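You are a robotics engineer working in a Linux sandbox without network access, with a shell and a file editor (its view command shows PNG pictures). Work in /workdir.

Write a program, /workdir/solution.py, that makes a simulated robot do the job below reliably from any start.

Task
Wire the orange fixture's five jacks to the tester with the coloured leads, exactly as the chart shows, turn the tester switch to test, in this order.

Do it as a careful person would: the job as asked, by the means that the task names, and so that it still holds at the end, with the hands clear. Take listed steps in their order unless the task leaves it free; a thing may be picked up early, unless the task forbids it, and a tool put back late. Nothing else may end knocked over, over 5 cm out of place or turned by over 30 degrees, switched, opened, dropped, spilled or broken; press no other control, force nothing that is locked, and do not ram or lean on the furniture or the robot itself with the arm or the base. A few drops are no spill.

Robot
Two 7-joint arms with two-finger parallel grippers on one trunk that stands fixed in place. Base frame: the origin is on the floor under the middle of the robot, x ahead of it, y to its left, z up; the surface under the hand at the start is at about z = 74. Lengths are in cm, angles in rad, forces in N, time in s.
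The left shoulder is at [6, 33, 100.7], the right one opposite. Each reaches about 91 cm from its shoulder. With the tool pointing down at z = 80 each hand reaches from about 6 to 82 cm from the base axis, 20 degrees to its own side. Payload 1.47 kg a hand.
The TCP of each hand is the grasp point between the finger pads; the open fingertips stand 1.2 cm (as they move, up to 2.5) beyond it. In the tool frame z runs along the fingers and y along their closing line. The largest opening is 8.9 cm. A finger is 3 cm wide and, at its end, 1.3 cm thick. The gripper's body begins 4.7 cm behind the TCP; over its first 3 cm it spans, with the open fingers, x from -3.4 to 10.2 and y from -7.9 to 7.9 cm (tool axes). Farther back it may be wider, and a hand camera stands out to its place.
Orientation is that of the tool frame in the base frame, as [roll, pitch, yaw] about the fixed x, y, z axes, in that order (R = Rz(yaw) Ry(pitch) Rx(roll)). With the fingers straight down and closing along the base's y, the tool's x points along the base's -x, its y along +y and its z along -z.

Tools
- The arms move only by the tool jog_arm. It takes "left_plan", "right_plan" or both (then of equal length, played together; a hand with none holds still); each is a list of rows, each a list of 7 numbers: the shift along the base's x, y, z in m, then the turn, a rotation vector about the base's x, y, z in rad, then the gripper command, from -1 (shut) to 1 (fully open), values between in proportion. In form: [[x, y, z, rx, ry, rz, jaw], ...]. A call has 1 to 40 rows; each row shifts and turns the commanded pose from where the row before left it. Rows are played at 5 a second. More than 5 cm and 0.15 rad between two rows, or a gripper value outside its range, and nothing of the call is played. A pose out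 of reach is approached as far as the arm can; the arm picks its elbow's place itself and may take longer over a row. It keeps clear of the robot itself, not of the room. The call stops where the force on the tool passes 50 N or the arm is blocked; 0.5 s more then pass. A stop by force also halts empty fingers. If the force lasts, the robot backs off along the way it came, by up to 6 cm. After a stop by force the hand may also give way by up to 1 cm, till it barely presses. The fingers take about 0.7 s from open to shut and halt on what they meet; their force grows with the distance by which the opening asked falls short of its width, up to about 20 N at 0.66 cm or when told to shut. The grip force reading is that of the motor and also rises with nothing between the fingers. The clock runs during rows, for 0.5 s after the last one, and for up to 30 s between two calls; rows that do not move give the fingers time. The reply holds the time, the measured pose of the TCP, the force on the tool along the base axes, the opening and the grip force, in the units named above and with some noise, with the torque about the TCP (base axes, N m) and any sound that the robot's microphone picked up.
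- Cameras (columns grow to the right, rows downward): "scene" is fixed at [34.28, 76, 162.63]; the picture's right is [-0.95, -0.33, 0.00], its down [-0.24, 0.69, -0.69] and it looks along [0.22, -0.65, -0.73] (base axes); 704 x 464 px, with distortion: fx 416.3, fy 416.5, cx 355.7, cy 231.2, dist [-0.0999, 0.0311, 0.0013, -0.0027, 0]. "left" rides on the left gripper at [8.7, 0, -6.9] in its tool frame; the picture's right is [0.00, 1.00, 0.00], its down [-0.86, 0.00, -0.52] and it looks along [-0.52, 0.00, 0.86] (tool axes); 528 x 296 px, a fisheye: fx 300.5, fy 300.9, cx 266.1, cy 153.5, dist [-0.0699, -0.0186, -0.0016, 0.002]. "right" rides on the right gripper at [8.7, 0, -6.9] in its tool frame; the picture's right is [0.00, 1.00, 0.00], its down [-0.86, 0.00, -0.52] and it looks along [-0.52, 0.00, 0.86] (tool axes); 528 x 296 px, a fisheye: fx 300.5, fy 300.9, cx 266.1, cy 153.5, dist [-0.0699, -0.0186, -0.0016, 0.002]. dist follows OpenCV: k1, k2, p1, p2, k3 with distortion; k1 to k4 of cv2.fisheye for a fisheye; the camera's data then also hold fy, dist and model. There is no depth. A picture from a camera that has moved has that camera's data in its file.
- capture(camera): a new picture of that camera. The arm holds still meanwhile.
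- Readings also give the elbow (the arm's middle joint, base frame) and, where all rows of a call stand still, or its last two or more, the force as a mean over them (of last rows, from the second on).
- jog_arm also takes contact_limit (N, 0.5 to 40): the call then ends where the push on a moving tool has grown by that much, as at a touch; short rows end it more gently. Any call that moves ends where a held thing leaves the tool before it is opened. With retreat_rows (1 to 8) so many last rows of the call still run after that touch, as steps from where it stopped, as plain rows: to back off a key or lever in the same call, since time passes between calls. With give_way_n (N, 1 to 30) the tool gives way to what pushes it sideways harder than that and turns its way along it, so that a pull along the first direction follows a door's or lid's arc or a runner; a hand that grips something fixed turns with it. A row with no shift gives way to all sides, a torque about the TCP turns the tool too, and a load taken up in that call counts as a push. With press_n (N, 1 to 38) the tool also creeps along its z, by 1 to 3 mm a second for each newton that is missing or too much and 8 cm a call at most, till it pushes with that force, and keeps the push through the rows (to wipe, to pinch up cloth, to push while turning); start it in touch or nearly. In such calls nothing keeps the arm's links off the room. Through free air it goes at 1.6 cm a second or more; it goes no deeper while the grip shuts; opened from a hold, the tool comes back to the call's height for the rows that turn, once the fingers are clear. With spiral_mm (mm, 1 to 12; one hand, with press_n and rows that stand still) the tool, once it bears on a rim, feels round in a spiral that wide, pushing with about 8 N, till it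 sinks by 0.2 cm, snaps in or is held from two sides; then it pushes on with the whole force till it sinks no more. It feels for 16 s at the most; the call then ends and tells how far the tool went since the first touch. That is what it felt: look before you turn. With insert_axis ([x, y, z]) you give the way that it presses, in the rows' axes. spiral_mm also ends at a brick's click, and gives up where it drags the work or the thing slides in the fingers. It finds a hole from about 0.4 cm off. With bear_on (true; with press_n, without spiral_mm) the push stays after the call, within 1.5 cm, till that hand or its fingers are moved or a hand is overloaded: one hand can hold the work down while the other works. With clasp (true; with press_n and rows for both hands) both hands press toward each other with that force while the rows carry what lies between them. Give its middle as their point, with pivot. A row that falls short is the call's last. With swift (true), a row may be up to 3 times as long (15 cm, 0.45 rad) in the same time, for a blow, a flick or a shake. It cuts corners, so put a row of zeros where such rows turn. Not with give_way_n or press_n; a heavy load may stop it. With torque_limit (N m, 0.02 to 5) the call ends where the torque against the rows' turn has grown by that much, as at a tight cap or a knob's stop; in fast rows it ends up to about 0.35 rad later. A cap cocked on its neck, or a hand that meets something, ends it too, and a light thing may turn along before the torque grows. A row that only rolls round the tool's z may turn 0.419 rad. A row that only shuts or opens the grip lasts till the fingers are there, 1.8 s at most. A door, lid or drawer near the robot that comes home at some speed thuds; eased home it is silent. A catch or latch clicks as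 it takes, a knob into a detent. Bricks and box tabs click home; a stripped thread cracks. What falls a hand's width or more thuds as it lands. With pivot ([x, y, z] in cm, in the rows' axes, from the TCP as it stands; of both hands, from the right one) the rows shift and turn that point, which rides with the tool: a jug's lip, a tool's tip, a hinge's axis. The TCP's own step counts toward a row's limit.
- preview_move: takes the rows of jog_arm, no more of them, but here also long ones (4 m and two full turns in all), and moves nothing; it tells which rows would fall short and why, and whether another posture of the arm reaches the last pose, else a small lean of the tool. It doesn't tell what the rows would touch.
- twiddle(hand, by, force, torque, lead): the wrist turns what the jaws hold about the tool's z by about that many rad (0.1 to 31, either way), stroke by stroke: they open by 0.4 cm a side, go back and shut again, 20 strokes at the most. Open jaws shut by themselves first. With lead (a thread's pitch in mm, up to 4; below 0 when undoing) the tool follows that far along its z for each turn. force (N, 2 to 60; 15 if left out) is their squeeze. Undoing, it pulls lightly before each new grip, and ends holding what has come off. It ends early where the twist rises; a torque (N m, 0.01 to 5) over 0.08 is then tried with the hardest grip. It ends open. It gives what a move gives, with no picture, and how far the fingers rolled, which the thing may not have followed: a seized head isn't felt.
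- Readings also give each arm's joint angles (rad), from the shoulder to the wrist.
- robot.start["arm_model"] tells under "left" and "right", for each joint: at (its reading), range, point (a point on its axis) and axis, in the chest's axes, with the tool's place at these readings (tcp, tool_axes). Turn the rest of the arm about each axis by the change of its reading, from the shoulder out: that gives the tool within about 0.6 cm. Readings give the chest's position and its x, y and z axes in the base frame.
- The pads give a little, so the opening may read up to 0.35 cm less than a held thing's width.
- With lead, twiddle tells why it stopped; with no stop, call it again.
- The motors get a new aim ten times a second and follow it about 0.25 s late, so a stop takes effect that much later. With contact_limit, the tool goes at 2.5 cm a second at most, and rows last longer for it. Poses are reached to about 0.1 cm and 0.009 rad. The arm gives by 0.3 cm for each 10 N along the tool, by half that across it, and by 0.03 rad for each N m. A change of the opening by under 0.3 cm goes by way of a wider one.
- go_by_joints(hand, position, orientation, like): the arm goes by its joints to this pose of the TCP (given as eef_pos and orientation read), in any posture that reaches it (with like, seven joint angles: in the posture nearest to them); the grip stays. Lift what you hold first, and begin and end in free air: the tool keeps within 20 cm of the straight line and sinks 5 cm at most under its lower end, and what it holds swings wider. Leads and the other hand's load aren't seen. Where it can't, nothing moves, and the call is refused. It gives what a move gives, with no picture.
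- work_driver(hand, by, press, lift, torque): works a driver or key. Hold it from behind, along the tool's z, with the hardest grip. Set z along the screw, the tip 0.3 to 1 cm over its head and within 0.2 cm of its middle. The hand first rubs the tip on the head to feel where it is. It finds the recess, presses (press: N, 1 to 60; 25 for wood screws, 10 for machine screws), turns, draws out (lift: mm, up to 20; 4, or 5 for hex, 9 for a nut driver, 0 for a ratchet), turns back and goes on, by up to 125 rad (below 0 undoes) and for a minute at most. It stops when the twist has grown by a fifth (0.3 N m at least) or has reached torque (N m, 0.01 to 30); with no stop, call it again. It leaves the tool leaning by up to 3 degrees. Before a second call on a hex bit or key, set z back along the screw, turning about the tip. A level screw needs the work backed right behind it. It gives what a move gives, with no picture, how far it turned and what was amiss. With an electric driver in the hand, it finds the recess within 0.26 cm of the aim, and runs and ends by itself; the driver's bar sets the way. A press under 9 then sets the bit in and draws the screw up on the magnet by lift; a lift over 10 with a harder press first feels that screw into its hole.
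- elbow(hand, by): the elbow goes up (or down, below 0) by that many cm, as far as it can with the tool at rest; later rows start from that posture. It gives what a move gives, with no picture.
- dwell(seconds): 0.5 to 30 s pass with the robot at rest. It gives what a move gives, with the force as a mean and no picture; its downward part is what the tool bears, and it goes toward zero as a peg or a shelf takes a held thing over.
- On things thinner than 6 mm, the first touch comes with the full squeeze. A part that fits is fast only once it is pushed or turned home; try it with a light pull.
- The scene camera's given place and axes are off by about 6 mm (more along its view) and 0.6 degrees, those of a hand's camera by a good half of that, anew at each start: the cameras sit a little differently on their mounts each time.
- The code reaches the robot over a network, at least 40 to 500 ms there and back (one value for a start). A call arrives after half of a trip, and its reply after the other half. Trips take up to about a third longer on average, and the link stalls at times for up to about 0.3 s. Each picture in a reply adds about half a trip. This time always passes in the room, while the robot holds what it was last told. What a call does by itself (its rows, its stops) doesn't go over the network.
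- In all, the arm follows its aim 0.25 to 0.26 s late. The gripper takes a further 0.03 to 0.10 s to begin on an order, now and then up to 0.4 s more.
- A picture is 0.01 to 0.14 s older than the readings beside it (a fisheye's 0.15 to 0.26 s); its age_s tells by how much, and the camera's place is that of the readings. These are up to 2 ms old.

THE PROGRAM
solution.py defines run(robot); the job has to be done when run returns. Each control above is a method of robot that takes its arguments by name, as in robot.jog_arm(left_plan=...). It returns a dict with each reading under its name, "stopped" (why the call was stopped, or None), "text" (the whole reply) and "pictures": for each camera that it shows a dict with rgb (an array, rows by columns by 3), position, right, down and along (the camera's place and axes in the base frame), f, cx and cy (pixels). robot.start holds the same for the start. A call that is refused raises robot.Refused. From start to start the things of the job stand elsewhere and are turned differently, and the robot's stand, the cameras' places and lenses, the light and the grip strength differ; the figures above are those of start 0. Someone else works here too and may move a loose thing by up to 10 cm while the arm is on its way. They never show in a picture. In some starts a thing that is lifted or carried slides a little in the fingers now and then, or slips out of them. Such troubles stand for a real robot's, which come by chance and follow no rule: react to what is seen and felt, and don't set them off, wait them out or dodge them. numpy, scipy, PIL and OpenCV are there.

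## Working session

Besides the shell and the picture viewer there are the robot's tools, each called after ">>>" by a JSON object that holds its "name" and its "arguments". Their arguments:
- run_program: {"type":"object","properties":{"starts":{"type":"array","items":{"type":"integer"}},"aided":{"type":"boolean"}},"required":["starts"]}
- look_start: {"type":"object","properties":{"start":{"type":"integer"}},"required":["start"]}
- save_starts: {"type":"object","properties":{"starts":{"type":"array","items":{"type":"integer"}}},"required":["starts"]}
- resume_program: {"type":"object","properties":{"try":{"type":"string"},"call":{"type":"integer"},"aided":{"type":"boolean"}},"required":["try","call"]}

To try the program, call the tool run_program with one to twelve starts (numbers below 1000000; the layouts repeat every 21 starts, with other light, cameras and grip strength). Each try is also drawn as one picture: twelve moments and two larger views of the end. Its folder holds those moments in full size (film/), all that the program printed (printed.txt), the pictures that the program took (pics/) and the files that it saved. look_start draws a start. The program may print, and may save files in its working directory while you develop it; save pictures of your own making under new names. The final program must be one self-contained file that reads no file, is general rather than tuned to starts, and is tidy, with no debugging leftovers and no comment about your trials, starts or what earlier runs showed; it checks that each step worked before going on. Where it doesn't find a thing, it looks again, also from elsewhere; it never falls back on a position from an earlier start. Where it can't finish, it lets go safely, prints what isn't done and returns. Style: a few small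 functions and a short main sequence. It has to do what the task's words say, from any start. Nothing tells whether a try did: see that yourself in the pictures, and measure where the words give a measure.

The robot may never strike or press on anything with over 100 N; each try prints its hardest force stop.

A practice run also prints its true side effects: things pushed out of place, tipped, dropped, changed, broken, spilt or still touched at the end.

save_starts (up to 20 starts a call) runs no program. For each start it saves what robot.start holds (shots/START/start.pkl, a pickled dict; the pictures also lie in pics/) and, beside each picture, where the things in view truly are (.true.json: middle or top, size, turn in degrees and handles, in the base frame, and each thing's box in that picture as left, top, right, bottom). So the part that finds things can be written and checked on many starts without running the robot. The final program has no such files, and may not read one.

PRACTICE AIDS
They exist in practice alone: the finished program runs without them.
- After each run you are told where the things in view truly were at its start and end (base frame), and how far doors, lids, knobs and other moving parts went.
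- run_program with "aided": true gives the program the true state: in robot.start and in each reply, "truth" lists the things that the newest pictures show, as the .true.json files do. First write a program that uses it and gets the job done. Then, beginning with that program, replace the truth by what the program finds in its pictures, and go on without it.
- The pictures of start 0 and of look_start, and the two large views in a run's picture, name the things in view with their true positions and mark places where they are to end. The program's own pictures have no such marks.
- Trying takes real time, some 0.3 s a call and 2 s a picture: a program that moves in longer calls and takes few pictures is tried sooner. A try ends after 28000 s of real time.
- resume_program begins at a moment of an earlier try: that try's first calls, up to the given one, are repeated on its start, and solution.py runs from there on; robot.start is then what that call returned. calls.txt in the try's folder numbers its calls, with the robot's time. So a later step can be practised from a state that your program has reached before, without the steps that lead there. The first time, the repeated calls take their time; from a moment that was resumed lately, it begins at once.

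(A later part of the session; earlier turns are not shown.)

```bash
cd /workdir && cat src/c_jacks.py src/d_chart.py src/e_plugs.py
```

```text
# ---------------------------------------------------------------- finding the jacks

def blur(image, sigma):
    return cv2.GaussianBlur(np.asarray(image, np.float32), (0, 0), sigma)


def shifted(image, offset):
    """The image as seen from so many rows and columns farther on."""
    return cv2.warpAffine(image, np.float32([[1, 0, -offset[1]], [0, 1, -offset[0]]]), image.shape[1::-1])


def peak(scores):
    return np.unravel_index(np.argmax(scores), scores.shape)


class Row:
    """Five jacks, counted from the robot's left. They face up (fixture) or toward the robot (tester)."""

    def __init__(self, upright, middle, yaw, pitch=4.2):
        self.upright, self.middle, self.yaw, self.pitch = upright, np.array(middle), yaw, pitch
        self.back, self.left = bearing(yaw), bearing(yaw + 90)
        self.inward = -UP if upright else self.back
        self.jacks = self.middle + np.outer(2 - np.arange(5), self.left) * pitch

    def near(self, offset):
        """The place so far back, left and up from the middle jack."""
        return self.middle + np.array(offset) @ [self.back, self.left, UP]

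    def covers(self, points, margin=0.0):
        """Which points lie in the fixture or the tester, or within the margin of it."""
        local = (points - self.middle) @ np.array([self.back, self.left, UP]).T
        return np.any([np.all((local > np.array(low) - margin) & (local < np.array(high) + margin), -1)
                       for low, high in (FIXTURE_SHAPE if self.upright else TESTER_SHAPE)], 0)


def find_row(view, upright):
    """Five dark spots with five labels beside them, on orange or not; None if there are none."""
    step = 0.2
    below = np.array([*view.position[:2], BENCH + 3.5])
    points = grid(below + 26 * AHEAD, AHEAD, LEFT, 24, 40, step)
    rgb = view.sample(points)
    hue, saturation, value = cv2.split(cv2.cvtColor(rgb, cv2.COLOR_RGB2HSV))
    orange = blur((hue > 7) & (hue < 34) & (saturation > 0.5) & (value > 70), 1.5 / step)
    spots = blur(np.log(value + 15), 1.1 / step) - blur(np.log(value + 15), 0.45 / step)
    best, row = 0.35, None
    for yaw in range(-40, 41, 2):
        back, pitch = bearing(yaw) / step, bearing(yaw + 90) * 4.2 / step
        rows = (np.min([shifted(spots, k * pitch) for k in range(-2, 3)], 0)
                - np.max([shifted(spots, (k + 0.5) * pitch) for k in range(-2, 2)], 0))
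        labels = np.max([shifted(rows, (-d if upright else d) * back) for d in np.arange(2, 4.5, 0.25)], 0)
        rim = np.mean([shifted(orange, k * pitch + 3.5 * back) for k in range(-2, 3)], 0)
        scores = (rows + 0.5 * np.minimum(rows, labels)) * ((rim > 0.15) == upright)
        if scores.max() > best:
            best, row = scores.max(), Row(upright, points[peak(scores)] + (1.5 * bearing(yaw) + 0.8 * UP if upright else 0.3 * UP), yaw)
    return row


def spot_jacks(view, row, reach):
    """Where the view shows each empty jack, and how well it matches (0 to 1)."""
    step = 0.025
    half, radius = (0.4, 0.22) if row.upright else (1.1, 0.87)
    across = np.cross(row.inward, row.left)
    pattern = blur(np.linalg.norm(grid(0, across, row.left, half, half, step), axis=-1) > radius, 0.08 / step)
    scores = [cv2.matchTemplate(view.sample(grid(jack, across, row.left, half + reach, half + reach, step)).min(-1),
                                pattern, cv2.TM_CCOEFF_NORMED) for jack in row.jacks]
    offsets = grid(0, across, row.left, reach, reach, step)
    common = offsets[peak(blur(np.sum(np.maximum(scores, 0) ** 3, 0), 0.12 / step))]
    near = np.linalg.norm(offsets - common, axis=-1) < 0.35
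    return row.jacks + [offsets[peak(s * near)] for s in scores], np.array([np.max(s * near) for s in scores])


def fit_row(pictures, row):
    """The row and the camera's mount that agree best with all pictures; None if too few agree."""
    def unpack(x):
        return Row(row.upright, x[6:9], x[9], x[10]), [View(picture, x[:6]) for picture in pictures]

    def misses(x):
        fitted, views = unpack(x)
        pixels = np.array([view.project(fitted.jacks) for view in views])
        return np.r_[(pixels - seen)[good].ravel() / 0.3, x[:3] / 0.3, x[3:6] / 0.006, (x[10] - 4.2) / 0.1]

    x = np.r_[np.zeros(6), row.middle, row.yaw, row.pitch]
    for reach in (1.8, 1.0, 0.4):
        fitted, views = unpack(x)
        spots = [spot_jacks(view, fitted, reach) for view in views]
        seen = np.array([view.project(places) for view, (places, _) in zip(views, spots)])
        good = np.array([matches > 0.7 for _, matches in spots])
        x = least_squares(misses, x, loss="cauchy" if reach < 1.5 else "soft_l1").x
    fitted, views = unpack(x)
    good &= np.linalg.norm([view.project(fitted.jacks) for view in views] - seen, axis=-1) < 1.0
    return (fitted, x[:6]) if np.sum(good.sum(1) >= 3) >= 4 else None


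# ---------------------------------------------------------------- reading the chart

def tinted(rgb, colour, saturation=0.35):
    """Where the picture has this hue."""
    hue, strength, value = cv2.split(cv2.cvtColor(np.float32(rgb), cv2.COLOR_RGB2HSV))
    middle, spread = HUES[colour]
    return (np.abs(wrap(hue - middle)) < spread) & (strength > saturation) & (value > 60)


def patches(mask, least):
    """The (column, row) pixels of each connected patch, the largest first."""
    count, labels, stats, _ = cv2.connectedComponentsWithStats(np.uint8(mask))
    large = sorted((k for k in range(1, count) if stats[k, 4] >= least), key=lambda k: -stats[k, 4])
    return [np.float32(np.argwhere(labels == k)[:, ::-1]) for k in large]


def stripe_ends(rgb, colour):
    """The left and right end of the chart's stripe of this colour, if it is seen."""
    for pixels in patches(cv2.morphologyEx(np.uint8(tinted(rgb, colour)), cv2.MORPH_OPEN, np.ones((5, 5))), 500):
        middle = pixels.mean(0)
        axis = np.linalg.svd(pixels - middle, full_matrices=False)[2][0]
        axis *= np.sign(axis[0])
        along = (pixels - middle) @ axis
        if np.ptp(along) ** 2 > 7 * len(pixels) and axis[0] > 0.8:
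            return middle + np.outer(np.percentile(along, [0.5, 99.5]), axis)
    return None


def letter_scores(grey):
    """How well the dark mark in a box matches each of the tester's letters."""
    def trimmed(ink):
        x, y, width, height = cv2.boundingRect(patches(ink > 0.5, 0)[0])
        return blur(cv2.resize(np.float32(ink[y:y + height, x:x + width]), (24, 32)), 1.5).ravel()

    paper, black = np.percentile(grey, [70, 2])
    if black > 0.75 * paper:
        return np.zeros(len(LETTERS))
    mark = trimmed(np.clip((paper - grey) / (paper - black), 0, 1))
    fonts = [cv2.putText(np.zeros((120, 120), np.uint8), letter, (20, 100), cv2.FONT_HERSHEY_SIMPLEX, 3.5, 1, 13)
             for letter in LETTERS]
    return np.array([np.corrcoef(mark, trimmed(font))[0, 1] for font in fonts])


def read_chart(view, fixture):
    """For each lead's colour, its jack on the fixture and on the tester; None if that isn't clear."""
    rise = np.cos(0.4) * UP + np.sin(0.4) * fixture.back
    rgb = view.sample(grid(fixture.middle + 14 * fixture.back + 9 * UP, -rise, -fixture.left, 20, 34, 0.1))
    ends = {colour: stripe_ends(rgb, colour) for colour in COLOURS if colour != "white"}
    if any(pair is None for pair in ends.values()):
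        return None
    starts = np.array([left for left, _ in ends.values()])
    length = np.median([right - left for left, right in ends.values()], 0)
    boxes = [p.mean(0) for p in patches(cv2.erode(np.uint8(tinted(rgb, "orange")), np.ones((3, 3))), 400)]
    boxes = sorted((b for b in boxes if np.linalg.norm(starts - 0.15 * length - b, axis=1).min()
                    < 0.3 * np.linalg.norm(length)), key=lambda b: b[1])
    if len(boxes) != 5:
        return None
    lines = {colour: int(np.argmin(np.linalg.norm(left - 0.15 * length - boxes, axis=1)))
             for colour, (left, _) in ends.items()}
    if len(set(lines.values())) != 4:
        return None
    layout = np.float32([(x, 40 * line + 26) for line in lines.values() for x in (0, 170)])
    to_picture, _ = cv2.findHomography(layout, np.float32(list(ends.values())).reshape(-1, 2), cv2.RANSAC, 4)
    if to_picture is None:
        return None
    sheet = cv2.warpPerspective(rgb.mean(-1), to_picture, (230, 200), flags=cv2.INTER_LINEAR | cv2.WARP_INVERSE_MAP)
    scores = np.array([letter_scores(sheet[40 * line + 4:40 * line + 36, 177:215]) for line in range(5)])
    letters = linear_sum_assignment(-scores)[1]
    if np.sum((scores.argmax(1) == letters) & (scores.max(1) > 0.75)) < 4:
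        return None
    lines["white"] = (set(range(5)) - set(lines.values())).pop()
    return {colour: (line, int(letters[line])) for colour, line in lines.items()}




# ---------------------------------------------------------------- finding the plugs

def disc(size):
    return cv2.getStructuringElement(cv2.MORPH_ELLIPSE, (size, size))


def lead_mask(rgb, colour):
    """Where a picture with 0.1 cm pixels shows a lead of this colour."""
    if colour == "white":
        strength = blur(rgb.min(-1), 0.7)
        ground = cv2.morphologyEx(strength, cv2.MORPH_OPEN, disc(21))
        likely = (strength > 0.8 * rgb.max(-1)) & (strength > 1.2 * ground + 20)
    else:
        likely = tinted(rgb, colour, 0.4 if colour == "blue" else 0.28)
        strength, ground = blur(np.ptp(rgb, axis=-1) * likely, 0.7), 0
    return np.uint8(likely & (2 * strength > ground + cv2.dilate(strength, disc(7))))


class Plug:
    """A loose plug: the middle of its barrel, the bearing of its pin, and the survey that shows it."""

    def __init__(self, colour, middle, heading, survey):
        self.colour, self.middle, self.heading, self.survey = colour, middle, heading, survey

    def along(self, distance, height):
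        """The place on its line so far toward the pin, at this height over the bench."""
        return self.middle + distance * bearing(self.heading) + (height - RADIUS) * UP


class Survey:
    """What a view shows of the bench round a place: the leads, their barrels, and all that takes up room."""

    def __init__(self, view, rows, centre, half_depth, half_width):
        self.view = view
        self.points = grid(np.array([*centre[:2], BENCH + RADIUS]), AHEAD, LEFT, half_depth, half_width, 0.1)
        self.rgb = view.sample(self.points)
        self.leads = {colour: lead_mask(self.rgb, colour) for colour in COLOURS}
        sight = (view.position - self.points) / (view.position[2] - BENCH)
        built = np.any([row.covers(self.points + h * sight) for row in rows for h in (0, 1.2, 3, 7.5)], 0)
        self.leads["white"][built] = 0
        self.thick = np.zeros(built.shape, np.uint8)
        self.plugs = [plug for colour in COLOURS for plug in self.find_plugs(colour)]
        for plug in self.plugs:
            ends = [np.int32((plug.along(d, 0) - self.points[0, 0])[1::-1] / 0.1 + 0.5) for d in (-2.2, 2.6)]
            cv2.line(self.thick, *map(tuple, np.array(ends).tolist()), 1, 5)
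        ground = np.float32(cv2.medianBlur(np.uint8(self.rgb), 61))
        odd = np.abs(blur(self.rgb, 0.8) - ground).max(-1) > 15 + 0.35 * ground.mean(-1)
        self.taken = np.any([odd, self.thick, *self.leads.values()], 0) & ~built
        self.built = built

    def at(self, image, places):
        """The values of one of the survey's images at these places."""
        cells = np.rint((places - self.points[0, 0])[..., :2] / 0.1).astype(int)
        cells = np.clip(cells, 0, np.array(image.shape[:2]) - 1)
        return image[cells[..., 0], cells[..., 1]]

    def strip(self, image, place, heading, start, end, half_width):
        """An image's values on a strip that runs along a heading, from and to so far beyond a place."""
        along, across = bearing(heading), bearing(heading + 90)
        return self.at(image, grid(place + (start + end) / 2 * along, along, across, (end - start) / 2, half_width, 0.1))

    def find_plugs(self, colour):
        """The barrels of this colour that have a black boot and a thin cable behind them."""
        lead, value, found = self.leads[colour], self.rgb.max(-1), []
        others = cv2.dilate(np.uint8(np.any([self.leads[c] for c in COLOURS if c != colour], 0)), disc(5))
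        whole = cv2.morphologyEx(lead, cv2.MORPH_CLOSE, disc(3)) | cv2.morphologyEx(lead, cv2.MORPH_CLOSE, disc(13)) & others
        barrels = cv2.morphologyEx(whole, cv2.MORPH_OPEN, disc(7))
        self.thick |= barrels
        for pixels in patches(barrels, 170):
            sides = cv2.minAreaRect(pixels)[1]
            if not (20 < max(sides) < 36 and 8.5 < min(sides) < 18):
                continue
            axis = np.linalg.svd(pixels - pixels.mean(0), full_matrices=False)[2][0]
            middle, end = self.points[0, 0] + 0.1 * np.array([*pixels.mean(0)[::-1], 0]), -max(sides) / 20 - 0.25
            for heading in (angle_of(axis[::-1]), angle_of(-axis[::-1])):
                shade, covered = (self.strip(image, middle, heading, end - 0.5, end, 0.2).mean() for image in (value, others))
                cable, wide = (self.strip(mask, middle, heading, end - 3, end - 1, 0.8).any(1).mean() for mask in (lead, barrels))
                dark = shade < 0.55 * self.strip(value, middle, heading, -1, 1, 0.3).mean()
                if cable - wide > (0.3 if dark else 0.6) and (dark or covered > 0.3):
                    found.append(Plug(colour, middle, heading, self))
        return found


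def plug_gap(view, jack, outward, colour):
    """How far the plug of this colour stands out from being home in the jack; None if it isn't seen there."""
    across = np.cross(outward, view.position - jack)
    across /= np.linalg.norm(across)
    step, first = 0.05, 1.0
    strip = grid(jack + 0.38 * np.cross(across, outward) + (first + 2) * outward, outward, across, 2, 0.2, step)
    rgb = view.sample(strip).mean(1, keepdims=True)
    value = rgb.max(-1)[:, 0]
    coloured = (rgb.min(-1) > 0.7 * rgb.max(-1) if colour == "white" else tinted(rgb, colour, 0.25))[:, 0]
    drop, edge = max((value[k - 5:k].mean() - value[k + 1:k + 6].mean(), k) for k in range(26, 70))
    barrel = slice(edge - 24, edge - 4)
    if coloured[barrel].mean() > 0.7 and value[edge + 4:edge + 11].mean() < 0.55 * np.median(value[barrel]):
        return first + step * edge - BARREL
    return None
```

```bash
cd /workdir && cat src/f_handle.py src/g_switch.py src/h_main.py; cat dev.py; cat tr.sh seg.sh
```

```text
# ---------------------------------------------------------------- handling the plugs

NARROW = 2.0    # the opening with which the fingers go down round a plug
# Ways to pinch a plug from above: the place along it, the fingertips' height, their opening, and a penalty
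PINCHES = [(0, 0.35, 1.9, 0), (-1.6, 0.35, 1.9, 0.8), (1.6, 0.35, 1.9, 1.0), (-3.15, 0.15, 1.4, 1.4), (3.15, 0.15, 1.1, 2.0)]
HAND_POINTS = np.concatenate([np.stack(np.meshgrid(*np.linspace(low, high, 7).T), -1).reshape(-1, 3)
                              for low, high in HAND_SHAPE])


class Station:
    """A hand with the row of jacks that it serves, and the way it holds a plug for them."""

    def __init__(self, hand, row, rows, jacks):
        self.hand, self.row, self.rows = hand, row, rows
        self.name = "fixture" if row.upright else "tester"
        self.side = 1 if row.upright else -1                                # its plugs lie to the left or right
        self.tilt, self.setback = (45, 0.85) if row.upright else (15, 1.9)  # of the heel, behind the barrel's middle
        self.plugging = (row.yaw + 142, self.tilt - 90) if row.upright else (row.yaw, self.tilt)
        self.outward = row.yaw + 90 * self.side                             # the heading of a well laid plug
        # The jack nearest to the other row comes first, so that no cable hangs over the next one.
        self.jacks = {colour: jacks[colour] for colour in sorted(jacks, key=lambda c: -self.side * jacks[c])}
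        self.gaps = dict.fromkeys(self.jacks)                               # None while a jack is empty
        self.hooks, self.shifts, self.presses = Counter(), Counter(), Counter()

    def yaw_for(self, heading):
        return wrap(heading, -30 * self.side)

    def strikes(self, place, yaw, tilt, point=HEEL):
        """Whether the narrowly opened hand would meet the fixture or the tester."""
        points = place + (HAND_POINTS - point) @ attitude(yaw, tilt).T
        return any(row.covers(points, 0.15).any() for row in self.rows)

    def walled_in(self, plug, shift=0.0):
        return self.strikes(plug.along(-self.setback, 0.08) - shift * self.row.back, plug.heading, self.tilt)

    def crowding(self, plug):
        """How much lies where the tilted fingers would come down beside the plug (cm2)."""
        slope, heel = np.tan(np.radians(self.tilt)), plug.along(-self.setback, 0)
        return sum(under_fingers(plug, image, heel, -height * slope - 0.2, min(height / slope, 3))
                   for image, height in ((plug.survey.taken, 0.5), (plug.survey.thick, 1.3)))

    def survey(self, place, yaw, half_depth=18, half_width=22):
        return Survey(self.hand.look_from(place, yaw, 31), self.rows, place, half_depth, half_width)


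def under_fingers(plug, image, place, start, end, opening=NARROW):
    sides = [place + side * (opening / 2 + 0.7) * bearing(plug.heading + 90) for side in (-1, 1)]
    return sum(plug.survey.strip(image, side, plug.heading, start, end, 0.7).sum() for side in sides) / 100


def take(hand, plug, place, yaw, tilt, point, opening, highest):
    """Come down round the plug and shut the fingers on it."""
    hand.opening = opening
    hand.move(place + 9 * UP, yaw, tilt, point)
    if hand.move(place + 2.2 * UP, yaw, tilt, point, contact_limit=5):
        hand.settle(place, yaw, tilt, point, contact_limit=5)
    if hand.where(point)[2] > BENCH + highest or np.hypot(*(hand.where(point) - place)[:2]) > 0.5:
        raise Trouble(f"the fingers did not get down beside the {plug.colour} plug")
    hand.grip(0)
    if not (1.05 if opening > 1.5 else 0.2) < hand.reading("width") < 1.36:
        hand.grip(NARROW)
        raise Trouble(f"the {plug.colour} plug did not come between the fingers")


def lay_down(hand, place, yaw, tilt, point):
    hand.move(place + 4 * UP, yaw, tilt, point, pace=2.5)
    hand.move(place + 0.15 * UP, yaw, tilt, point, pace=0.5, contact_limit=3)
    hand.grip(NARROW)
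    hand.rise(5)


def let_go(hand):
    """Open the fingers on a seated plug and draw them off it."""
    hand.grip(2.6)
    hand.move(hand.where() - 6 * hand.turn[:, 2])


def push_home(hand, inward, short):
    """Push the held plug, which may be so far short of home, till it goes no farther."""
    hand.jog([[*(0.0006 * inward), 0, 0, 0]] * int((np.clip(short, 0, PIN) + 0.9) / 0.06), contact_limit=15)


def plug_in(station, plug):
    """Pick the plug up, carry it to its jack, feel for the hole and push it home."""
    hand, row = station.hand, station.row
    jack, (yaw, tilt) = row.jacks[station.jacks[plug.colour]], station.plugging
    lying = plug.along(-station.setback, 0.08), station.yaw_for(plug.heading), station.tilt, HEEL
    take(hand, plug, *lying, NARROW, 0.3)
    tip = (plug.along(BARREL / 2 + PIN, RADIUS) - hand.where()) @ hand.turn * [1, 0, 1]
    hand.move(hand.where(tip) + 2.5 * UP, point=tip)
    hand.move(hand.where(tip) + 7 * UP - 3 * bearing(plug.heading), point=tip)
    hand.move(jack - 4 * row.inward + (0 if row.upright else 4) * UP, yaw, tilt, tip, pace=2.5)
    hand.move(jack - 2 * row.inward, yaw, tilt, tip, contact_limit=8)
    hand.settle(jack - 0.45 * row.inward, yaw, tilt, tip, contact_limit=5)
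    snapped = False
    if hand.reading("width") > 1 and np.linalg.norm(np.cross(hand.where(tip) - jack, row.inward)) < 0.6:
        reply = hand.jog([[0] * 6] * 5, press_n=13, spiral_mm=5, insert_axis=row.inward.tolist())
        snapped = "snap" in reply.get("heard", "")
    if hand.reading("width") < 0.2:
        let_go(hand)
        raise Trouble(f"the {plug.colour} plug slipped out of the fingers")
    depth = (hand.where(tip) - jack) @ row.inward
    if not snapped and depth < 0.4:
        hand.move(hand.where(tip) - 4 * row.inward, point=tip)
        hand.rise(10)
        lay_down(hand, *lying)
        raise Trouble(f"the {plug.colour} plug did not find its jack")
    push_home(hand, row.inward, PIN - depth)
    station.gaps[plug.colour] = 0.0
    let_go(hand)


def press_again(station, colour):
    """Take hold of a plug that stands out of its jack, and push it home."""
    hand, row = station.hand, station.row
    jack, (yaw, tilt) = row.jacks[station.jacks[colour]], station.plugging
    axis = attitude(0, station.tilt).T @ AHEAD
    tip = HEEL + (station.setback + BARREL / 2 + PIN) * axis + attitude(0, station.tilt).T @ UP * (RADIUS - 0.08)
    place = jack + (PIN - station.gaps[colour]) * row.inward
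    station.presses[colour] += 1
    hand.opening = 2.4
    hand.move(place - 9 * attitude(yaw, tilt)[:, 2], yaw, tilt, tip)
    hand.settle(place, yaw, tilt, tip, contact_limit=5)
    hand.grip(0)
    if hand.reading("width") > 1:
        push_home(hand, row.inward, station.gaps[colour])
    let_go(hand)


def free_place(station, plug):
    """The nearest place before the row with room for the plug and the fingers, not much farther out."""
    survey = station.survey(station.row.near((-19, 7 * station.side, 33)), station.row.yaw)
    load = cv2.blur(np.float32(survey.taken), (71, 59))
    places = grid(station.row.near((-14.5, 6 * station.side, 0)), AHEAD, LEFT, 7, 10, 0.5).reshape(-1, 3)
    places[:, 2] = plug.middle[2]
    ways = places - plug.middle
    costs = 300 * survey.at(load, places) + np.linalg.norm(ways, axis=1) + np.maximum(station.side * ways[:, 1], 0)
    return places[np.argmin(costs)]


def shift(station, plug):
    """Pinch a plug from above, over the cables beside it, and lay it down where there is room."""
    hand, turn = station.hand, wrap(station.outward - plug.heading)
    obstacles, grasps = plug.survey.taken + 8.0 * plug.survey.thick, []
    for offset, height, opening, penalty in PINCHES:
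        yaws = [yaw for yaw in (station.yaw_for(plug.heading), station.yaw_for(plug.heading + 180))
                if np.isclose(station.yaw_for(yaw + turn), yaw + turn)
                and not station.strikes(plug.along(offset, 0.4), yaw, 0, TIPS)]
        cost = under_fingers(plug, obstacles, plug.along(offset, 0), -1.7, 1.7, opening) + penalty
        grasps += [(cost, offset, height, opening, yaw) for yaw in yaws[:1]]
    tried = station.shifts[plug.colour] % 4
    station.shifts[plug.colour] += 1
    if tried >= min(len(grasps), 3):
        return hook(station, plug.colour, plug)
    _, offset, height, opening, yaw = sorted(grasps)[tried]
    goal = Plug(plug.colour, free_place(station, plug), station.outward, None)
    take(hand, plug, plug.along(offset, height), yaw, 0, TIPS, opening, 0.62)
    hand.rise(4.5)
    lay_down(hand, goal.along(offset, height), yaw + turn, 0, TIPS)


def hook(station, colour, plug):
    """Set the shut fingers down behind a lead, as near to its plug as they can, and draw it toward the robot."""
    hand, row, tilt = station.hand, station.row, 30
    station.hooks[colour] += 1
    survey = station.survey(row.near((-13, 0, 28)), row.yaw, 16, 26)
    mask = survey.leads[colour] & ~survey.built
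    lead = survey.points[(mask > 0) & (cv2.blur(np.float32(mask), (21, 21)) > 0.08)]
    if len(lead) == 0:
        raise Trouble(f"the {colour} lead is not to be seen")
    end = plug.middle if plug else lead[np.argmax(station.side * lead[:, 1])]
    heels = np.unique(np.round(np.concatenate([lead + d * row.back for d in (0.5, 1.2)]) / 0.25), axis=0) * 0.25
    heels[:, 2] = BENCH
    heels = [h for h in heels if not survey.strip(mask, h, row.yaw, -0.25, 1.5, 1.4).any()]
    heels.sort(key=lambda h: abs(np.linalg.norm(h - end) - (0 if plug else 5)) + 10 * survey.strip(survey.taken, h, row.yaw, -0.2, 1, 1.4).mean())
    heel = next((h for h in heels if not station.strikes(h, row.yaw, tilt)), None)
    if heel is None:
        raise Trouble(f"there is no room behind the {colour} lead")
    need = next((d for d in np.arange(0, 6, 0.25) if not station.walled_in(plug, d)), 6) if plug else 3
    goal = heel - min(1.2 + need + 0.5 * max(np.linalg.norm(heel - end) - 2, 0), 12) * row.back
    hand.opening = 0
    hand.move(heel + 11 * UP - 3 * row.back, row.yaw, tilt, HEEL)
    hand.move(heel + 2 * UP, row.yaw, tilt, HEEL, contact_limit=5)
    hand.move(heel - 0.3 * UP, row.yaw, tilt, HEEL, pace=0.3, contact_limit=2)
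    hand.move(goal + (hand.where(HEEL)[2] - BENCH) * UP, row.yaw, tilt, HEEL, pace=0.4, press_n=3, insert_axis=[0, 0, -1])
    hand.move(hand.where() + 0.4 * row.back + 2 * UP)


# ---------------------------------------------------------------- the switch

TEST = -45      # the pointer's bearing at TEST, from the tester's back


def find_pointer(view, tester):
    """The middle of the knob on the tester's top and the bearing of its white mark; None if not seen."""
    step, radius = 0.05, 1.5
    points = grid(tester.near((5.6, 0, 5.8)), tester.back, tester.left, 5, 9, step)
    shades = blur(np.log(view.sample(points).mean(-1) + 10), 1.0)
    rises = [np.clip(shifted(shades, (radius + 0.15) * bearing(a) / step) - shifted(shades, (radius - 0.15) * bearing(a) / step), 0, 0.4)
             for a in range(0, 360, 10)]
    rim = blur(np.mean(rises, 0), 1.5)[35:-35, 35:-35]
    middle = points[35:-35, 35:-35][peak(rim)]
    lines = [view.sample(grid(middle + 1.2 * UP + bearing(a), bearing(a), bearing(a + 90), 0.4, 0.3, 0.1)).mean((0, 2))
             for a in range(-180, 180)]
    marks = [line[3] - max(line[0], line[6]) for line in lines]
    return (middle, np.argmax(marks) - 180.0) if rim.max() > 0.2 and max(marks) > 30 else None


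def look_at_switch(hand, tester):
    for offset in ((5.2, 0, 24), (3, 3, 26), (3, -3, 22)):
        place = tester.near(offset)
        for _ in range(2):
            found = find_pointer(hand.look_from(place, tester.yaw, 31), tester)
            if not found:
                break
            if np.hypot(*(found[0] - place)[:2]) < 1:
                return found
            place[:2] = found[0][:2]
    raise Trouble("the switch is not to be seen")


def turn_switch(hand, tester):
    """Grip the knob's bar and turn it till the picture shows its pointer at TEST."""
    for _ in range(4):
        middle, pointer = look_at_switch(hand, tester)
        if abs(wrap(pointer - tester.yaw - TEST)) < 10:
            return
        hand.opening = 3.0
        hand.move(middle + 7 * UP, pointer, 20, TIPS)
        hand.move(middle + 2.5 * UP, pointer, 20, TIPS, contact_limit=4)
        hand.move(middle + 0.7 * UP, pointer, 20, TIPS, pace=0.4, contact_limit=3)
        hand.grip(0)
        if 0.7 < hand.reading("width") < 1.6:
            hand.move(hand.where(TIPS), tester.yaw + TEST - 2, 20, TIPS, torque_limit=0.6)
        hand.grip(3.0)
        hand.rise(17)
    raise Trouble("the switch is not at TEST")


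# ---------------------------------------------------------------- the job

# Places for the camera (back, left, up from the middle jack), each with the hand's yaw and tilt
MEASURING_VIEWS = {
    True: [((-15, 0, 20), -180, -10), ((-6, -7, 27), -90, 15), ((-1, 0, 20), 0, 20), ((-6, -2, 27), 90, 35), ((-8, 5, 15), 150, 0)],
    False: [((-17, 0, 14), 180, -20), ((-12, 8, 20), 140, 0), ((-14, 0, 23), 90, 30), ((-13, 0, 23), -90, 30), ((-12, -6, 20), -90, 10)]}
CHECKING_VIEWS = {
    True: [((-17, 9, 22), 150, -10), ((-20, -3, 22), 150, -10), ((-12, 18, 22), 120, -10)],
    False: [((-12, 0, 22), 0, 45), ((-12, -9, 22), 0, 45), ((-12, 9, 22), 0, 45)]}
LEFT_POSTURE = [1.3, 0.3, -0.9, 1.8, -0.2, 1.6, 2.1]   # joint angles that leave room for turning a plug upright
SEATED = 0.25   # the largest gap with which a plug counts as home


def park(hand, side):
    hand.rise(14)
    hand.move(np.array([40, 36 * side, BENCH + 29]), tilt=10)


def sight_row(hand, upright):
    side = 1 if upright else -1
    for x, y in ((36, 4 + 18 * side), (42, 4 + 30 * side), (42, 4 + 8 * side), (30, 4 + 22 * side)):
        row = find_row(hand.look_from(np.array([x, y, BENCH + 38]), -180 * side, -10), upright)
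        if row:
            return row
    raise Trouble(f"the {'fixture' if upright else 'tester'} is not to be seen")


def measure_row(hand, row):
    """Look at the row from all sides, to place both its jacks and the hand's camera."""
    pictures = []
    for higher in (0, 3, -1.5):
        pictures += [hand.look_from(row.near(offset) + higher * UP, row.yaw + yaw, tilt).picture
                     for offset, yaw, tilt in MEASURING_VIEWS[row.upright]]
        fit = fit_row(pictures, row)
        if fit:
            row, hand.mount = fit
            return row
    raise Trouble("the jacks are not clearly seen")


def look_at_chart(hand, fixture):
    for offset, tilt in (((-26, 0, 34), -38), ((-20, 0, 28), -38), ((-26, 10, 36), -34), ((-26, -10, 36), -34), ((-32, 0, 40), -38)):
        chart = read_chart(hand.look_from(fixture.near(offset), fixture.yaw - 180, tilt), fixture)
        if chart:
            return chart
    raise Trouble("the chart cannot be read")


def check_jacks(station):
    """Look which plugs are in the row's jacks and how deep; gives the colours that are not home."""
    row, unseen, empty = station.row, set(station.jacks), set()
    for offset, yaw, tilt in CHECKING_VIEWS[row.upright]:
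        view = station.hand.look_from(row.near(offset), row.yaw + yaw, tilt)
        matches = spot_jacks(view, row, 0.2)[1]
        empty |= {colour for colour in unseen if matches[station.jacks[colour]] > 0.7}
        for colour in list(unseen):
            gap = plug_gap(view, row.jacks[station.jacks[colour]], -row.inward, colour)
            if gap is not None and not (colour in empty and station.gaps[colour] is None):
                station.gaps[colour] = gap
                unseen.remove(colour)
        if all(station.gaps[colour] is None for colour in unseen):
            break
    station.gaps.update(dict.fromkeys(unseen & empty))
    return [colour for colour, gap in station.gaps.items() if gap is None or gap > SEATED + 0.1 * station.presses[colour]]


def loose_plug(station, survey, colour):
    """The plug of this colour that lies on the station's side of the bench, if the survey shows it."""
    between = np.mean([row.middle[1] for row in station.rows])
    plugs = [p for p in survey.plugs if p.colour == colour and station.side * (p.middle[1] - between) > -3]
    return min(plugs, key=lambda p: np.linalg.norm(p.middle - station.row.near((-14, 10 * station.side, 0))), default=None)


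def find_plugs(station, colours):
    row, side, plugs = station.row, station.side, {}
    for offset, yaw in (((-14, 13 if row.upright else -6, 34), 90 * side), ((-15, 6 * side, 30), 0), ((-25, 10 * side, 30), 0)):
        survey = station.survey(row.near(offset), row.yaw + yaw)
        if row.upright and yaw and station.hand.reading("joint angles")[0] > 1.7:
            station.hand.take_posture(LEFT_POSTURE)
        plugs = {colour: plugs.get(colour) or loose_plug(station, survey, colour) for colour in colours}
        if all(plugs.values()):
            break
    return plugs


def burying(station, plug, plugs):
    """How badly this plug's cable, once it hangs from the tester, may cover the other plugs."""
    row, jack = station.row, station.row.jacks[station.jacks[plug.colour]]
    return sum(max(17 + (other.middle - jack) @ row.back, 0) for other in plugs
               if other is not plug and (other.middle - jack) @ row.left > -3.5)


def next_step(station, todo):
    """Plug in the next lead, or else make room for that."""
    untouched = len(todo) == len(COLOURS)
    plugs = find_plugs(station, todo[:1] if station.row.upright and not untouched else todo)
    for colour, plug in plugs.items():
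        if station.walled_in(plug) if plug else untouched and station.hooks[colour] < 2:
            return hook(station, colour, plug)
    seen = [plugs[colour] for colour in (todo[:1] if station.row.upright else todo) if plugs[colour]]
    if not seen:
        return hook(station, todo[0], None)
    plug = min(seen, key=lambda plug: burying(station, plug, seen))
    yaw = station.outward + np.clip(wrap(plug.heading - station.outward), -60, 60)
    for aside in (0, -5 * station.row.back):
        close = loose_plug(station, station.survey(plug.middle + aside + 25 * UP, yaw, 12, 12), plug.colour)
        if close:
            plug = close
            break
    if station.walled_in(plug):
        hook(station, plug.colour, plug)
    elif station.crowding(plug) > 0.25 or abs(wrap(plug.heading - station.outward)) > 110:
        shift(station, plug)
    elif close:
        plug_in(station, plug)
    else:
        raise Trouble(f"the {plug.colour} plug is no longer where it was")


def wire(station):
    """Bring all five plugs home in the station's row; tells whether there was anything to do."""
    for attempt in range(25):
        todo = check_jacks(station)
        if not todo:
            park(station.hand, station.side)
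            return attempt > 0
        try:
            standing = [colour for colour in todo if station.gaps[colour] is not None]
            if standing:
                press_again(station, standing[0])
            else:
                next_step(station, todo)
        except Trouble as trouble:
            print(f"Trying again, as {trouble}.")
    raise Trouble(f"these leads are not plugged into the {station.name}: {', '.join(todo)}")


def run(robot):
    left, right = Hand(robot, "left", -180), Hand(robot, "right", 180)
    try:
        tester = sight_row(right, False)
        park(right, -1)
        fixture = sight_row(left, True)
        chart = look_at_chart(left, fixture)
        fixture = measure_row(left, fixture)
        park(left, 1)
        tester = measure_row(right, tester)
        stations = [Station(hand, row, [fixture, tester], {colour: ends[end] for colour, ends in chart.items()})
                    for hand, row, end in ((right, tester, 1), (left, fixture, 0))]
        for turn in range(6):
            if not wire(stations[turn % 2]) and turn > 0:
                break
        else:
            raise Trouble("the plugs do not stay in")
        turn_switch(right, tester)
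        park(right, -1)
    except Trouble as trouble:
        print("Not done:", trouble)


# ---- development only
import pickle, sys, functools
np.set_printoptions(precision=2, suppress=True, linewidth=170)
LOG=[]; CALLS=[0]; STACK=[]
DBG=open('dbg.txt','w',buffering=1)
def dbg(*a): print(*a,file=DBG)
_note=Hand.note
def note(s,r):
    _note(s,r); h=s.name; STACK[:]=[r]
    dbg('   .',h[0],r['time'],s.reading('eef_pos'),'y%.0f t%.0f'%(s.yaw,s.tilt),'F',s.reading('wrist_force'),'w',r[h+'_width'],'q',s.reading('joint angles'),(r['stopped'] or '')[:260])
    extra=[l for l in r['text'].split('\n') if any(k in l.lower() for k in ('heard','sound','thud','click','short','reach'))]
    if extra: dbg('   !',' | '.join(extra)[:200])
    return r
Hand.note=note
_look=Hand.look
def look(s):
    v=_look(s); f=sys._getframe(1); names=[]
    while f and len(names)<5: names.append(f.f_code.co_name); f=f.f_back
    tag=[n for n in names if n not in('look_from','survey','<listcomp>','wrapped','<genexpr>')][0]
    pic=dict(v.picture); pic['rgb']=np.asarray(pic['rgb'],np.uint8)
    LOG.append(dict(tag=tag,hand=s.name,picture=pic,mount=s.mount.copy(),pos=s.where(),turn=s.turn,time=s.reply['time'],truth=s.reply.get('truth')))
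    dbg('   #',len(LOG)-1,tag); return v
Hand.look=look
def brief(a):
    if isinstance(a,Plug): return '%s@%s,%d'%(a.colour,a.middle[:2].round(1).tolist(),a.heading)
    if isinstance(a,Station): return a.name
    if isinstance(a,Hand): return a.name
    if isinstance(a,Row): return 'row %s %.2f'%(a.middle,a.yaw)
    if isinstance(a,dict): return ' '.join(brief(v) if isinstance(v,Plug) else '%s:%s'%(k,brief(v)) for k,v in a.items())
    if isinstance(a,(float,np.floating)): return '%.2f'%a
    return str(a)
def traced(name):
    f=globals()[name]
    def wrapped(*a,**k):
        t=STACK[0]['time'] if STACK else 0
        if name in('hook','shift','plug_in','press_again','turn_switch'):
            p=[x for x in a if isinstance(x,Plug)]
            dbg(t,name.upper(),*map(brief,a),'crowd %.2f'%a[0].crowding(p[0]) if p else '')
            LOG.append(dict(tag='act',name=name,time=t,args=[brief(x) for x in a]))
        try: r=f(*a,**k)
        except Trouble as e: dbg(STACK[0]['time'],'TROUBLE',name,str(e)[:200]); raise
        if name=='check_jacks': dbg(t,name,a[0].name,brief(a[0].gaps))
        elif r is not None: dbg(t,name,'->',brief(r))
        if name=='measure_row': LOG.append(dict(tag='row',upright=r.upright,middle=r.middle,yaw=r.yaw,pitch=r.pitch))
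        return r
    globals()[name]=wrapped
for n in ('hook','shift','plug_in','press_again','push_home','check_jacks','find_plugs','free_place','measure_row','read_chart','next_step','turn_switch','find_pointer'):
    if n in globals(): traced(n)
_run=run
def run(robot):
    try: _run(robot)
    finally: pickle.dump(LOG,open('log.pkl','wb'))
#!/bin/sh
grep -v '^   [.#]' runs/$1/dbg.txt | grep -v 'next_step ->\|check_jacks\|heard: snap\|read_chart\|TROUBLE next_step the' | cut -c1-${2:-150}
#!/bin/sh
# seg.sh run t0 t1 : the moves between two times
awk -v a=$2 -v b=$3 '/^   \./{t=$3} {if(t>=a&&t<=b)print}' runs/$1/dbg.txt | sed 's/ q \[[^]]*\]//; s/stopped in row/STOP/; s/([a-z]* hand): //; s/; the commanded.*//; s/the force on the tool changed by as much as was asked/contact/' | cut -c1-${4:-150}
```

>>> {"name": "run_program", "arguments": {"starts": [54,59,46,56,60,55]}}

```text
start 54: the program ran to its end; ended at 723 s after 411 calls; force stops 0; side effects: none; picture: runs/021_start54/film.png
truly, at the start (base frame, cm): red test lead middle [52.6, 10.2, 74.2]; red plug middle [52.6, 36.1, 74.6], turned -177.0 degrees; red plug middle [52.6, -15.7, 74.6], turned -2.0 degrees; yellow test lead middle [43.7, 11.5, 74.2]; yellow plug middle [43.0, 37.4, 74.6], turned -178.0 degrees; yellow plug middle [44.5, -14.4, 74.6], turned -8.0 degrees; green test lead middle [62.0, 12.4, 74.2]; green plug middle [62.6, 38.3, 74.6], turned 0.0 degrees; green plug middle [60.8, -13.5, 74.6], turned 175.0 degrees; blue test lead middle [47.9, 10.9, 74.2]; blue plug middle [46.1, 36.7, 74.6], turned 4.0 degrees; blue plug middle [49.6, -14.9, 74.6], turned 3.0 degrees; white test lead middle [61.7, 14.0, 74.3]; white plug middle [57.1, 39.5, 74.6],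 turned 10.0 degrees; white plug middle [66.6, -11.4, 74.6], turned -170.0 degrees; tester switch middle [72.8, -7.0, 83.7], turned to 0.0 degrees (shut 0.0, open 90.0)
truly, at the end (base frame, cm): red test lead middle [61.1, 12.6, 79.4]; red plug middle [67.1, 29.4, 79.4], turned -27.0 degrees; red plug middle [66.4, -2.8, 77.8], turned 94.0 degrees; yellow test lead middle [61.0, 6.7, 80.0]; yellow plug middle [67.1, 25.2, 79.4], turned -27.0 degrees; yellow plug middle [66.4, -11.2, 77.8], turned 95.0 degrees; green test lead middle [60.8, 10.2, 78.3]; green plug middle [67.1, 21.0, 79.4], turned 18.0 degrees; green plug middle [66.4, 1.4, 77.8], turned -97.0 degrees; blue test lead middle [61.2, 0.1, 79.8]; blue plug middle [67.1, 16.8, 79.4], turned -27.0 degrees; blue plug middle [66.4, -15.4, 77.8], turned 99.0 degrees; white test lead middle [59.1, 4.2, 78.4]; white plug middle [67.1, 12.6, 79.4], turned -25.0 degrees; white plug middle [66.4, -7.0, 77.8], turned -92.0 degrees; tester switch middle [72.8, -7.0, 83.7], turned to 90.0 degrees (shut 0.0, open 90.0)
truly, parts that move: tester switch turns from 0 (shut) to 90 (open) degrees: 0 at the start, 0 to 90 on the way, 90 at the end

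start 59: the program ran to its end; ended at 826 s after 401 calls; force stops 0; side effects: none; picture: runs/021_start59/film.png
truly, at the start (base frame, cm): red test lead middle [51.1, 7.9, 74.3]; red plug middle [51.9, 33.4, 74.6], turned 176.0 degrees; red plug middle [52.7, -17.8, 74.6], turned -1.0 degrees; yellow test lead middle [54.0, 20.3, 74.4]; yellow plug middle [47.5, 45.1, 74.6], turned 11.0 degrees; yellow plug middle [65.5, -2.6, 74.7], turned -132.0 degrees; green test lead middle [61.2, 5.4, 74.2]; green plug middle [60.6, 31.3, 74.6], turned 0.0 degrees; green plug middle [61.8, -20.5, 74.6], turned -178.0 degrees; blue test lead middle [48.3, 7.3, 74.2]; blue plug middle [46.8, 32.9, 74.6], turned 12.0 degrees; blue plug middle [48.0, -18.6, 74.6], turned -2.0 degrees; white test lead middle [57.8, 7.0, 74.2]; white plug middle [57.3, 32.9, 74.6], turned 1.0 degrees; white plug middle [58.0, -18.9, 74.6], turned -2.0 degrees; tester switch middle [72.8, -7.0, 83.7], turned to 0.0 degrees (shut 0.0, open 90.0)
truly, at the end (base frame, cm): red test lead middle [61.5, 12.6, 80.4]; red plug middle [67.1, 29.4, 79.4], turned 154.0 degrees; red plug middle [66.4, -2.8, 77.8], turned 85.0 degrees; yellow test lead middle [61.0, 7.2, 78.5]; yellow plug middle [67.1, 25.2, 79.4], turned -88.0 degrees; yellow plug middle [66.4, -11.2, 77.8], turned 90.0 degrees; green test lead middle [61.7, 6.9, 78.7]; green plug middle [67.1, 21.0, 79.4], turned 105.0 degrees; green plug middle [66.4, 1.4, 77.8], turned -90.0 degrees; blue test lead middle [61.4, -0.1, 80.5]; blue plug middle [67.1, 16.8, 79.4], turned -25.0 degrees; blue plug middle [66.4, -15.4, 77.8], turned 95.0 degrees; white test lead middle [63.6, 4.2, 79.4]; white plug middle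 [67.1, 12.6, 79.4], turned -4.0 degrees; white plug middle [66.4, -7.0, 77.8], turned 96.0 degrees; tester switch middle [72.8, -7.0, 83.7], turned to 90.0 degrees (shut 0.0, open 90.0)
truly, parts that move: tester switch turns from 0 (shut) to 90 (open) degrees: 0 at the start, 0 to 90 on the way, 90 at the end

start 46: the program ran to its end; ended at 693 s after 392 calls; force stops 0; side effects: none; picture: runs/021_start46/film.png
truly, at the start (base frame, cm): red test lead middle [54.1, 6.0, 74.3]; red plug middle [49.5, 31.5, 74.6], turned -170.0 degrees; red plug middle [59.3, -19.3, 74.6], turned 6.0 degrees; yellow test lead middle [40.6, -1.3, 74.3]; yellow plug middle [38.2, 24.4, 74.6], turned -177.0 degrees; yellow plug middle [41.4, -26.9, 74.6], turned -8.0 degrees; green test lead middle [57.1, -1.1, 74.2]; green plug middle [55.5, 24.7, 74.6], turned 3.0 degrees; green plug middle [58.6, -27.0, 74.6], turned -175.0 degrees; blue test lead middle [40.8, -0.7, 74.2]; blue plug middle [42.8, 24.7, 74.6], turned -11.0 degrees; blue plug middle [38.1, -25.7, 74.6], turned -176.0 degrees; white test lead middle [50.7, -6.1, 74.4]; white plug middle [56.7, 18.9, 74.8], turned 173.0 degrees; white plug middle [48.1, -31.8, 74.6], turned -4.0 degrees; tester switch middle [67.8, -17.0, 83.7], turned to 0.0 degrees (shut 0.0, open 90.0)
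truly, at the end (base frame, cm): red test lead middle [57.5, 3.2, 79.6]; red plug middle [62.1, 19.4, 79.4], turned 176.0 degrees; red plug middle [61.4, -12.8, 77.8], turned -61.0 degrees; yellow test lead middle [56.0, -3.5, 80.0]; yellow plug middle [62.1, 15.2, 79.4], turned -46.0 degrees; yellow plug middle [61.4, -21.2, 77.8], turned 91.0 degrees; green test lead middle [55.9, -1.1, 80.0]; green plug middle [62.1, 11.0, 79.4], turned -168.0 degrees; green plug middle [61.4, -8.6, 77.8], turned -88.0 degrees; blue test lead middle [54.3, -9.8, 78.5]; blue plug middle [62.1, 6.8, 79.4], turned -27.0 degrees; blue plug middle [61.4, -25.4, 77.8], turned -167.0 degrees; white test lead middle [54.4, -7.9, 78.6]; white plug middle [62.1, 2.6, 79.4], turned -21.0 degrees; white plug middle [61.4, -17.0, 77.8], turned -92.0 degrees; tester switch middle [67.8, -17.0, 83.7], turned to 90.0 degrees (shut 0.0, open 90.0)
truly, parts that move: tester switch turns from 0 (shut) to 90 (open) degrees: 0 at the start, 0 to 90 on the way, 90 at the end

start 56: the program ran to its end; ended at 750 s after 456 calls; force stops 0; side effects: none; picture: runs/021_start56/film.png
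truly, at the start (base frame, cm): red test lead middle [60.8, 16.7, 74.2]; red plug middle [56.3, 42.1, 74.6], turned -167.0 degrees; red plug middle [65.8, -8.7, 74.6], turned -167.0 degrees; yellow test lead middle [49.8, 19.3, 74.2]; yellow plug middle [49.0, 45.0, 74.6], turned -179.0 degrees; yellow plug middle [48.2, -6.2, 74.6], turned -14.0 degrees; green test lead middle [62.7, 6.4, 74.3]; green plug middle [60.4, 32.2, 74.6], turned -170.0 degrees; green plug middle [65.3, -19.3, 74.6], turned 5.0 degrees; blue test lead middle [47.5, 4.3, 74.3]; blue plug middle [52.2, 29.1, 74.6], turned -34.0 degrees; blue plug middle [46.8, -21.4, 74.6], turned 177.0 degrees; white test lead middle [52.4, 3.5, 74.2]; white plug middle [54.5, 29.3, 74.6], turned -5.0 degrees; white plug middle [50.1, -22.3, 74.6], turned -42.0 degrees; tester switch middle [72.8, -7.0, 83.7], turned to 0.0 degrees (shut 0.0, open 90.0)
truly, at the end (base frame, cm): red test lead middle [62.1, 13.5, 79.1]; red plug middle [67.1, 29.4, 79.4], turned -29.0 degrees; red plug middle [66.4, -2.8, 77.8], turned -100.0 degrees; yellow test lead middle [60.7, 7.0, 78.1]; yellow plug middle [67.1, 25.2, 79.4], turned -25.0 degrees; yellow plug middle [66.4, -11.1, 77.8], turned -107.0 degrees; green test lead middle [60.7, 7.8, 78.9]; green plug middle [67.1, 21.0, 79.4], turned -27.0 degrees; green plug middle [66.4, 1.4, 77.8], turned 91.0 degrees; blue test lead middle [59.3, 0.1, 77.3]; blue plug middle [67.1, 16.8, 79.4], turned -26.0 degrees; blue plug middle [66.4, -15.4, 77.8], turned 98.0 degrees; white test lead middle [57.8, 2.2, 76.7]; white plug middle [67.1, 12.6, 79.4], turned -44.0 degrees; white plug middle [66.4, -7.0, 77.8], turned 96.0 degrees; tester switch middle [72.8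, -7.0, 83.7], turned to 90.0 degrees (shut 0.0, open 90.0)
truly, parts that move: tester switch turns from 0 (shut) to 90 (open) degrees: 0 at the start, 0 to 90 on the way, 90 at the end

start 60: the program ran to its end; ended at 653 s after 398 calls; force stops 0; side effects: none; picture: runs/021_start60/film.png
truly, at the start (base frame, cm): red test lead middle [57.2, 13.4, 74.3]; red plug middle [60.6, 39.0, 74.6], turned 171.0 degrees; red plug middle [52.0, -11.8, 74.6], turned -9.0 degrees; yellow test lead middle [49.4, 16.0, 74.3]; yellow plug middle [51.5, 41.7, 74.6], turned -4.0 degrees; yellow plug middle [44.1, -9.1, 74.6], turned 170.0 degrees; green test lead middle [60.3, 6.9, 74.7]; green plug middle [63.4, 32.3, 77.3], turned 2.0 degrees; green plug middle [59.5, -18.9, 74.6], turned 180.0 degrees; blue test lead middle [47.3, 12.8, 74.2]; blue plug middle [47.4, 38.3, 74.6], turned -3.0 degrees; blue plug middle [47.2, -12.7, 74.6], turned -180.0 degrees; white test lead middle [55.5, 7.1, 74.2]; white plug middle [54.2, 32.8, 74.6], turned 1.0 degrees; white plug middle [56.7, -18.6, 74.6], turned 1.0 degrees; tester switch middle [72.8, -7.0, 83.7], turned to 0.0 degrees (shut 0.0, open 90.0)
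truly, at the end (base frame, cm): red test lead middle [60.3, 12.9, 77.9]; red plug middle [67.1, 29.4, 79.4], turned -42.0 degrees; red plug middle [66.4, -2.8, 77.8], turned 91.0 degrees; yellow test lead middle [61.7, 6.7, 80.9]; yellow plug middle [67.1, 25.2, 79.4], turned -30.0 degrees; yellow plug middle [66.4, -11.2, 77.8], turned -92.0 degrees; green test lead middle [62.2, 9.6, 79.7]; green plug middle [67.1, 21.0, 79.5], turned 40.0 degrees; green plug middle [66.4, 1.4, 77.8], turned -90.0 degrees; blue test lead middle [60.5, 0.2, 80.0]; blue plug middle [67.1, 16.8, 79.4], turned -27.0 degrees; blue plug middle [66.4, -15.4, 77.8], turned -104.0 degrees; white test lead middle [58.7, 2.4, 78.2]; white plug middle [67.1, 12.6, 79.4], turned -26.0 degrees; white plug middle [66.4, -7.0, 77.8], turned 95.0 degrees; tester switch middle [72.8, -7.0, 83.7], turned to 90.0 degrees (shut 0.0, open 90.0)
truly, parts that move: tester switch turns from 0 (shut) to 90 (open) degrees: 0 at the start, 0 to 90 on the way, 90 at the end

start 55: the program ran to its end; ended at 818 s after 380 calls; force stops 0; side effects: none; picture: runs/021_start55/film.png
truly, at the start (base frame, cm): red test lead middle [60.0, 17.5, 74.2]; red plug middle [54.1, 42.6, 74.6], turned 13.0 degrees; red plug middle [65.8, -7.6, 74.6], turned -166.0 degrees; yellow test lead middle [47.1, 14.7, 74.2]; yellow plug middle [43.9, 39.5, 74.6], turned -175.0 degrees; yellow plug middle [50.5, -10.1, 74.6], turned 1.0 degrees; green test lead middle [59.0, 7.2, 74.4]; green plug middle [60.6, 32.9, 74.6], turned 173.0 degrees; green plug middle [60.3, -18.5, 74.6], turned -2.0 degrees; blue test lead middle [46.3, 3.2, 74.3]; blue plug middle [48.7, 28.4, 74.6], turned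 -171.0 degrees; blue plug middle [44.5, -22.4, 74.6], turned -6.0 degrees; white test lead middle [55.0, 9.8, 74.2]; white plug middle [54.3, 35.7, 74.6], turned 0.0 degrees; white plug middle [55.7, -16.1, 74.6], turned 1.0 degrees; tester switch middle [72.8, -7.0, 83.7], turned to 0.0 degrees (shut 0.0, open 90.0)
truly, at the end (base frame, cm): red test lead middle [61.3, 13.9, 79.3]; red plug middle [67.1, 29.4, 79.4], turned -50.0 degrees; red plug middle [66.3, -2.8, 77.8], turned 105.0 degrees; yellow test lead middle [59.5, 7.0, 80.0]; yellow plug middle [67.1, 25.2, 79.4], turned -40.0 degrees; yellow plug middle [66.4, -11.2, 77.8], turned 93.0 degrees; green test lead middle [60.7, 9.0, 79.4]; green plug middle [67.1, 21.0, 79.4], turned -25.0 degrees; green plug middle [66.4, 1.4, 77.8], turned 91.0 degrees; blue test lead middle [60.6, -0.4, 80.3]; blue plug middle [67.1, 16.8, 79.4], turned -27.0 degrees; blue plug middle [66.4, -15.4, 77.8], turned 115.0 degrees; white test lead middle [58.4, 2.9, 77.9]; white plug middle [67.1, 12.6, 79.4], turned -27.0 degrees; white plug middle [66.4, -7.0, 77.8], turned 94.0 degrees; tester switch middle [72.8, -7.0, 83.7], turned to 90.0 degrees (shut 0.0, open 90.0)
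truly, parts that move: tester switch turns from 0 (shut) to 90 (open) degrees: 0 at the start, 0 to 90 on the way, 90 at the end
```

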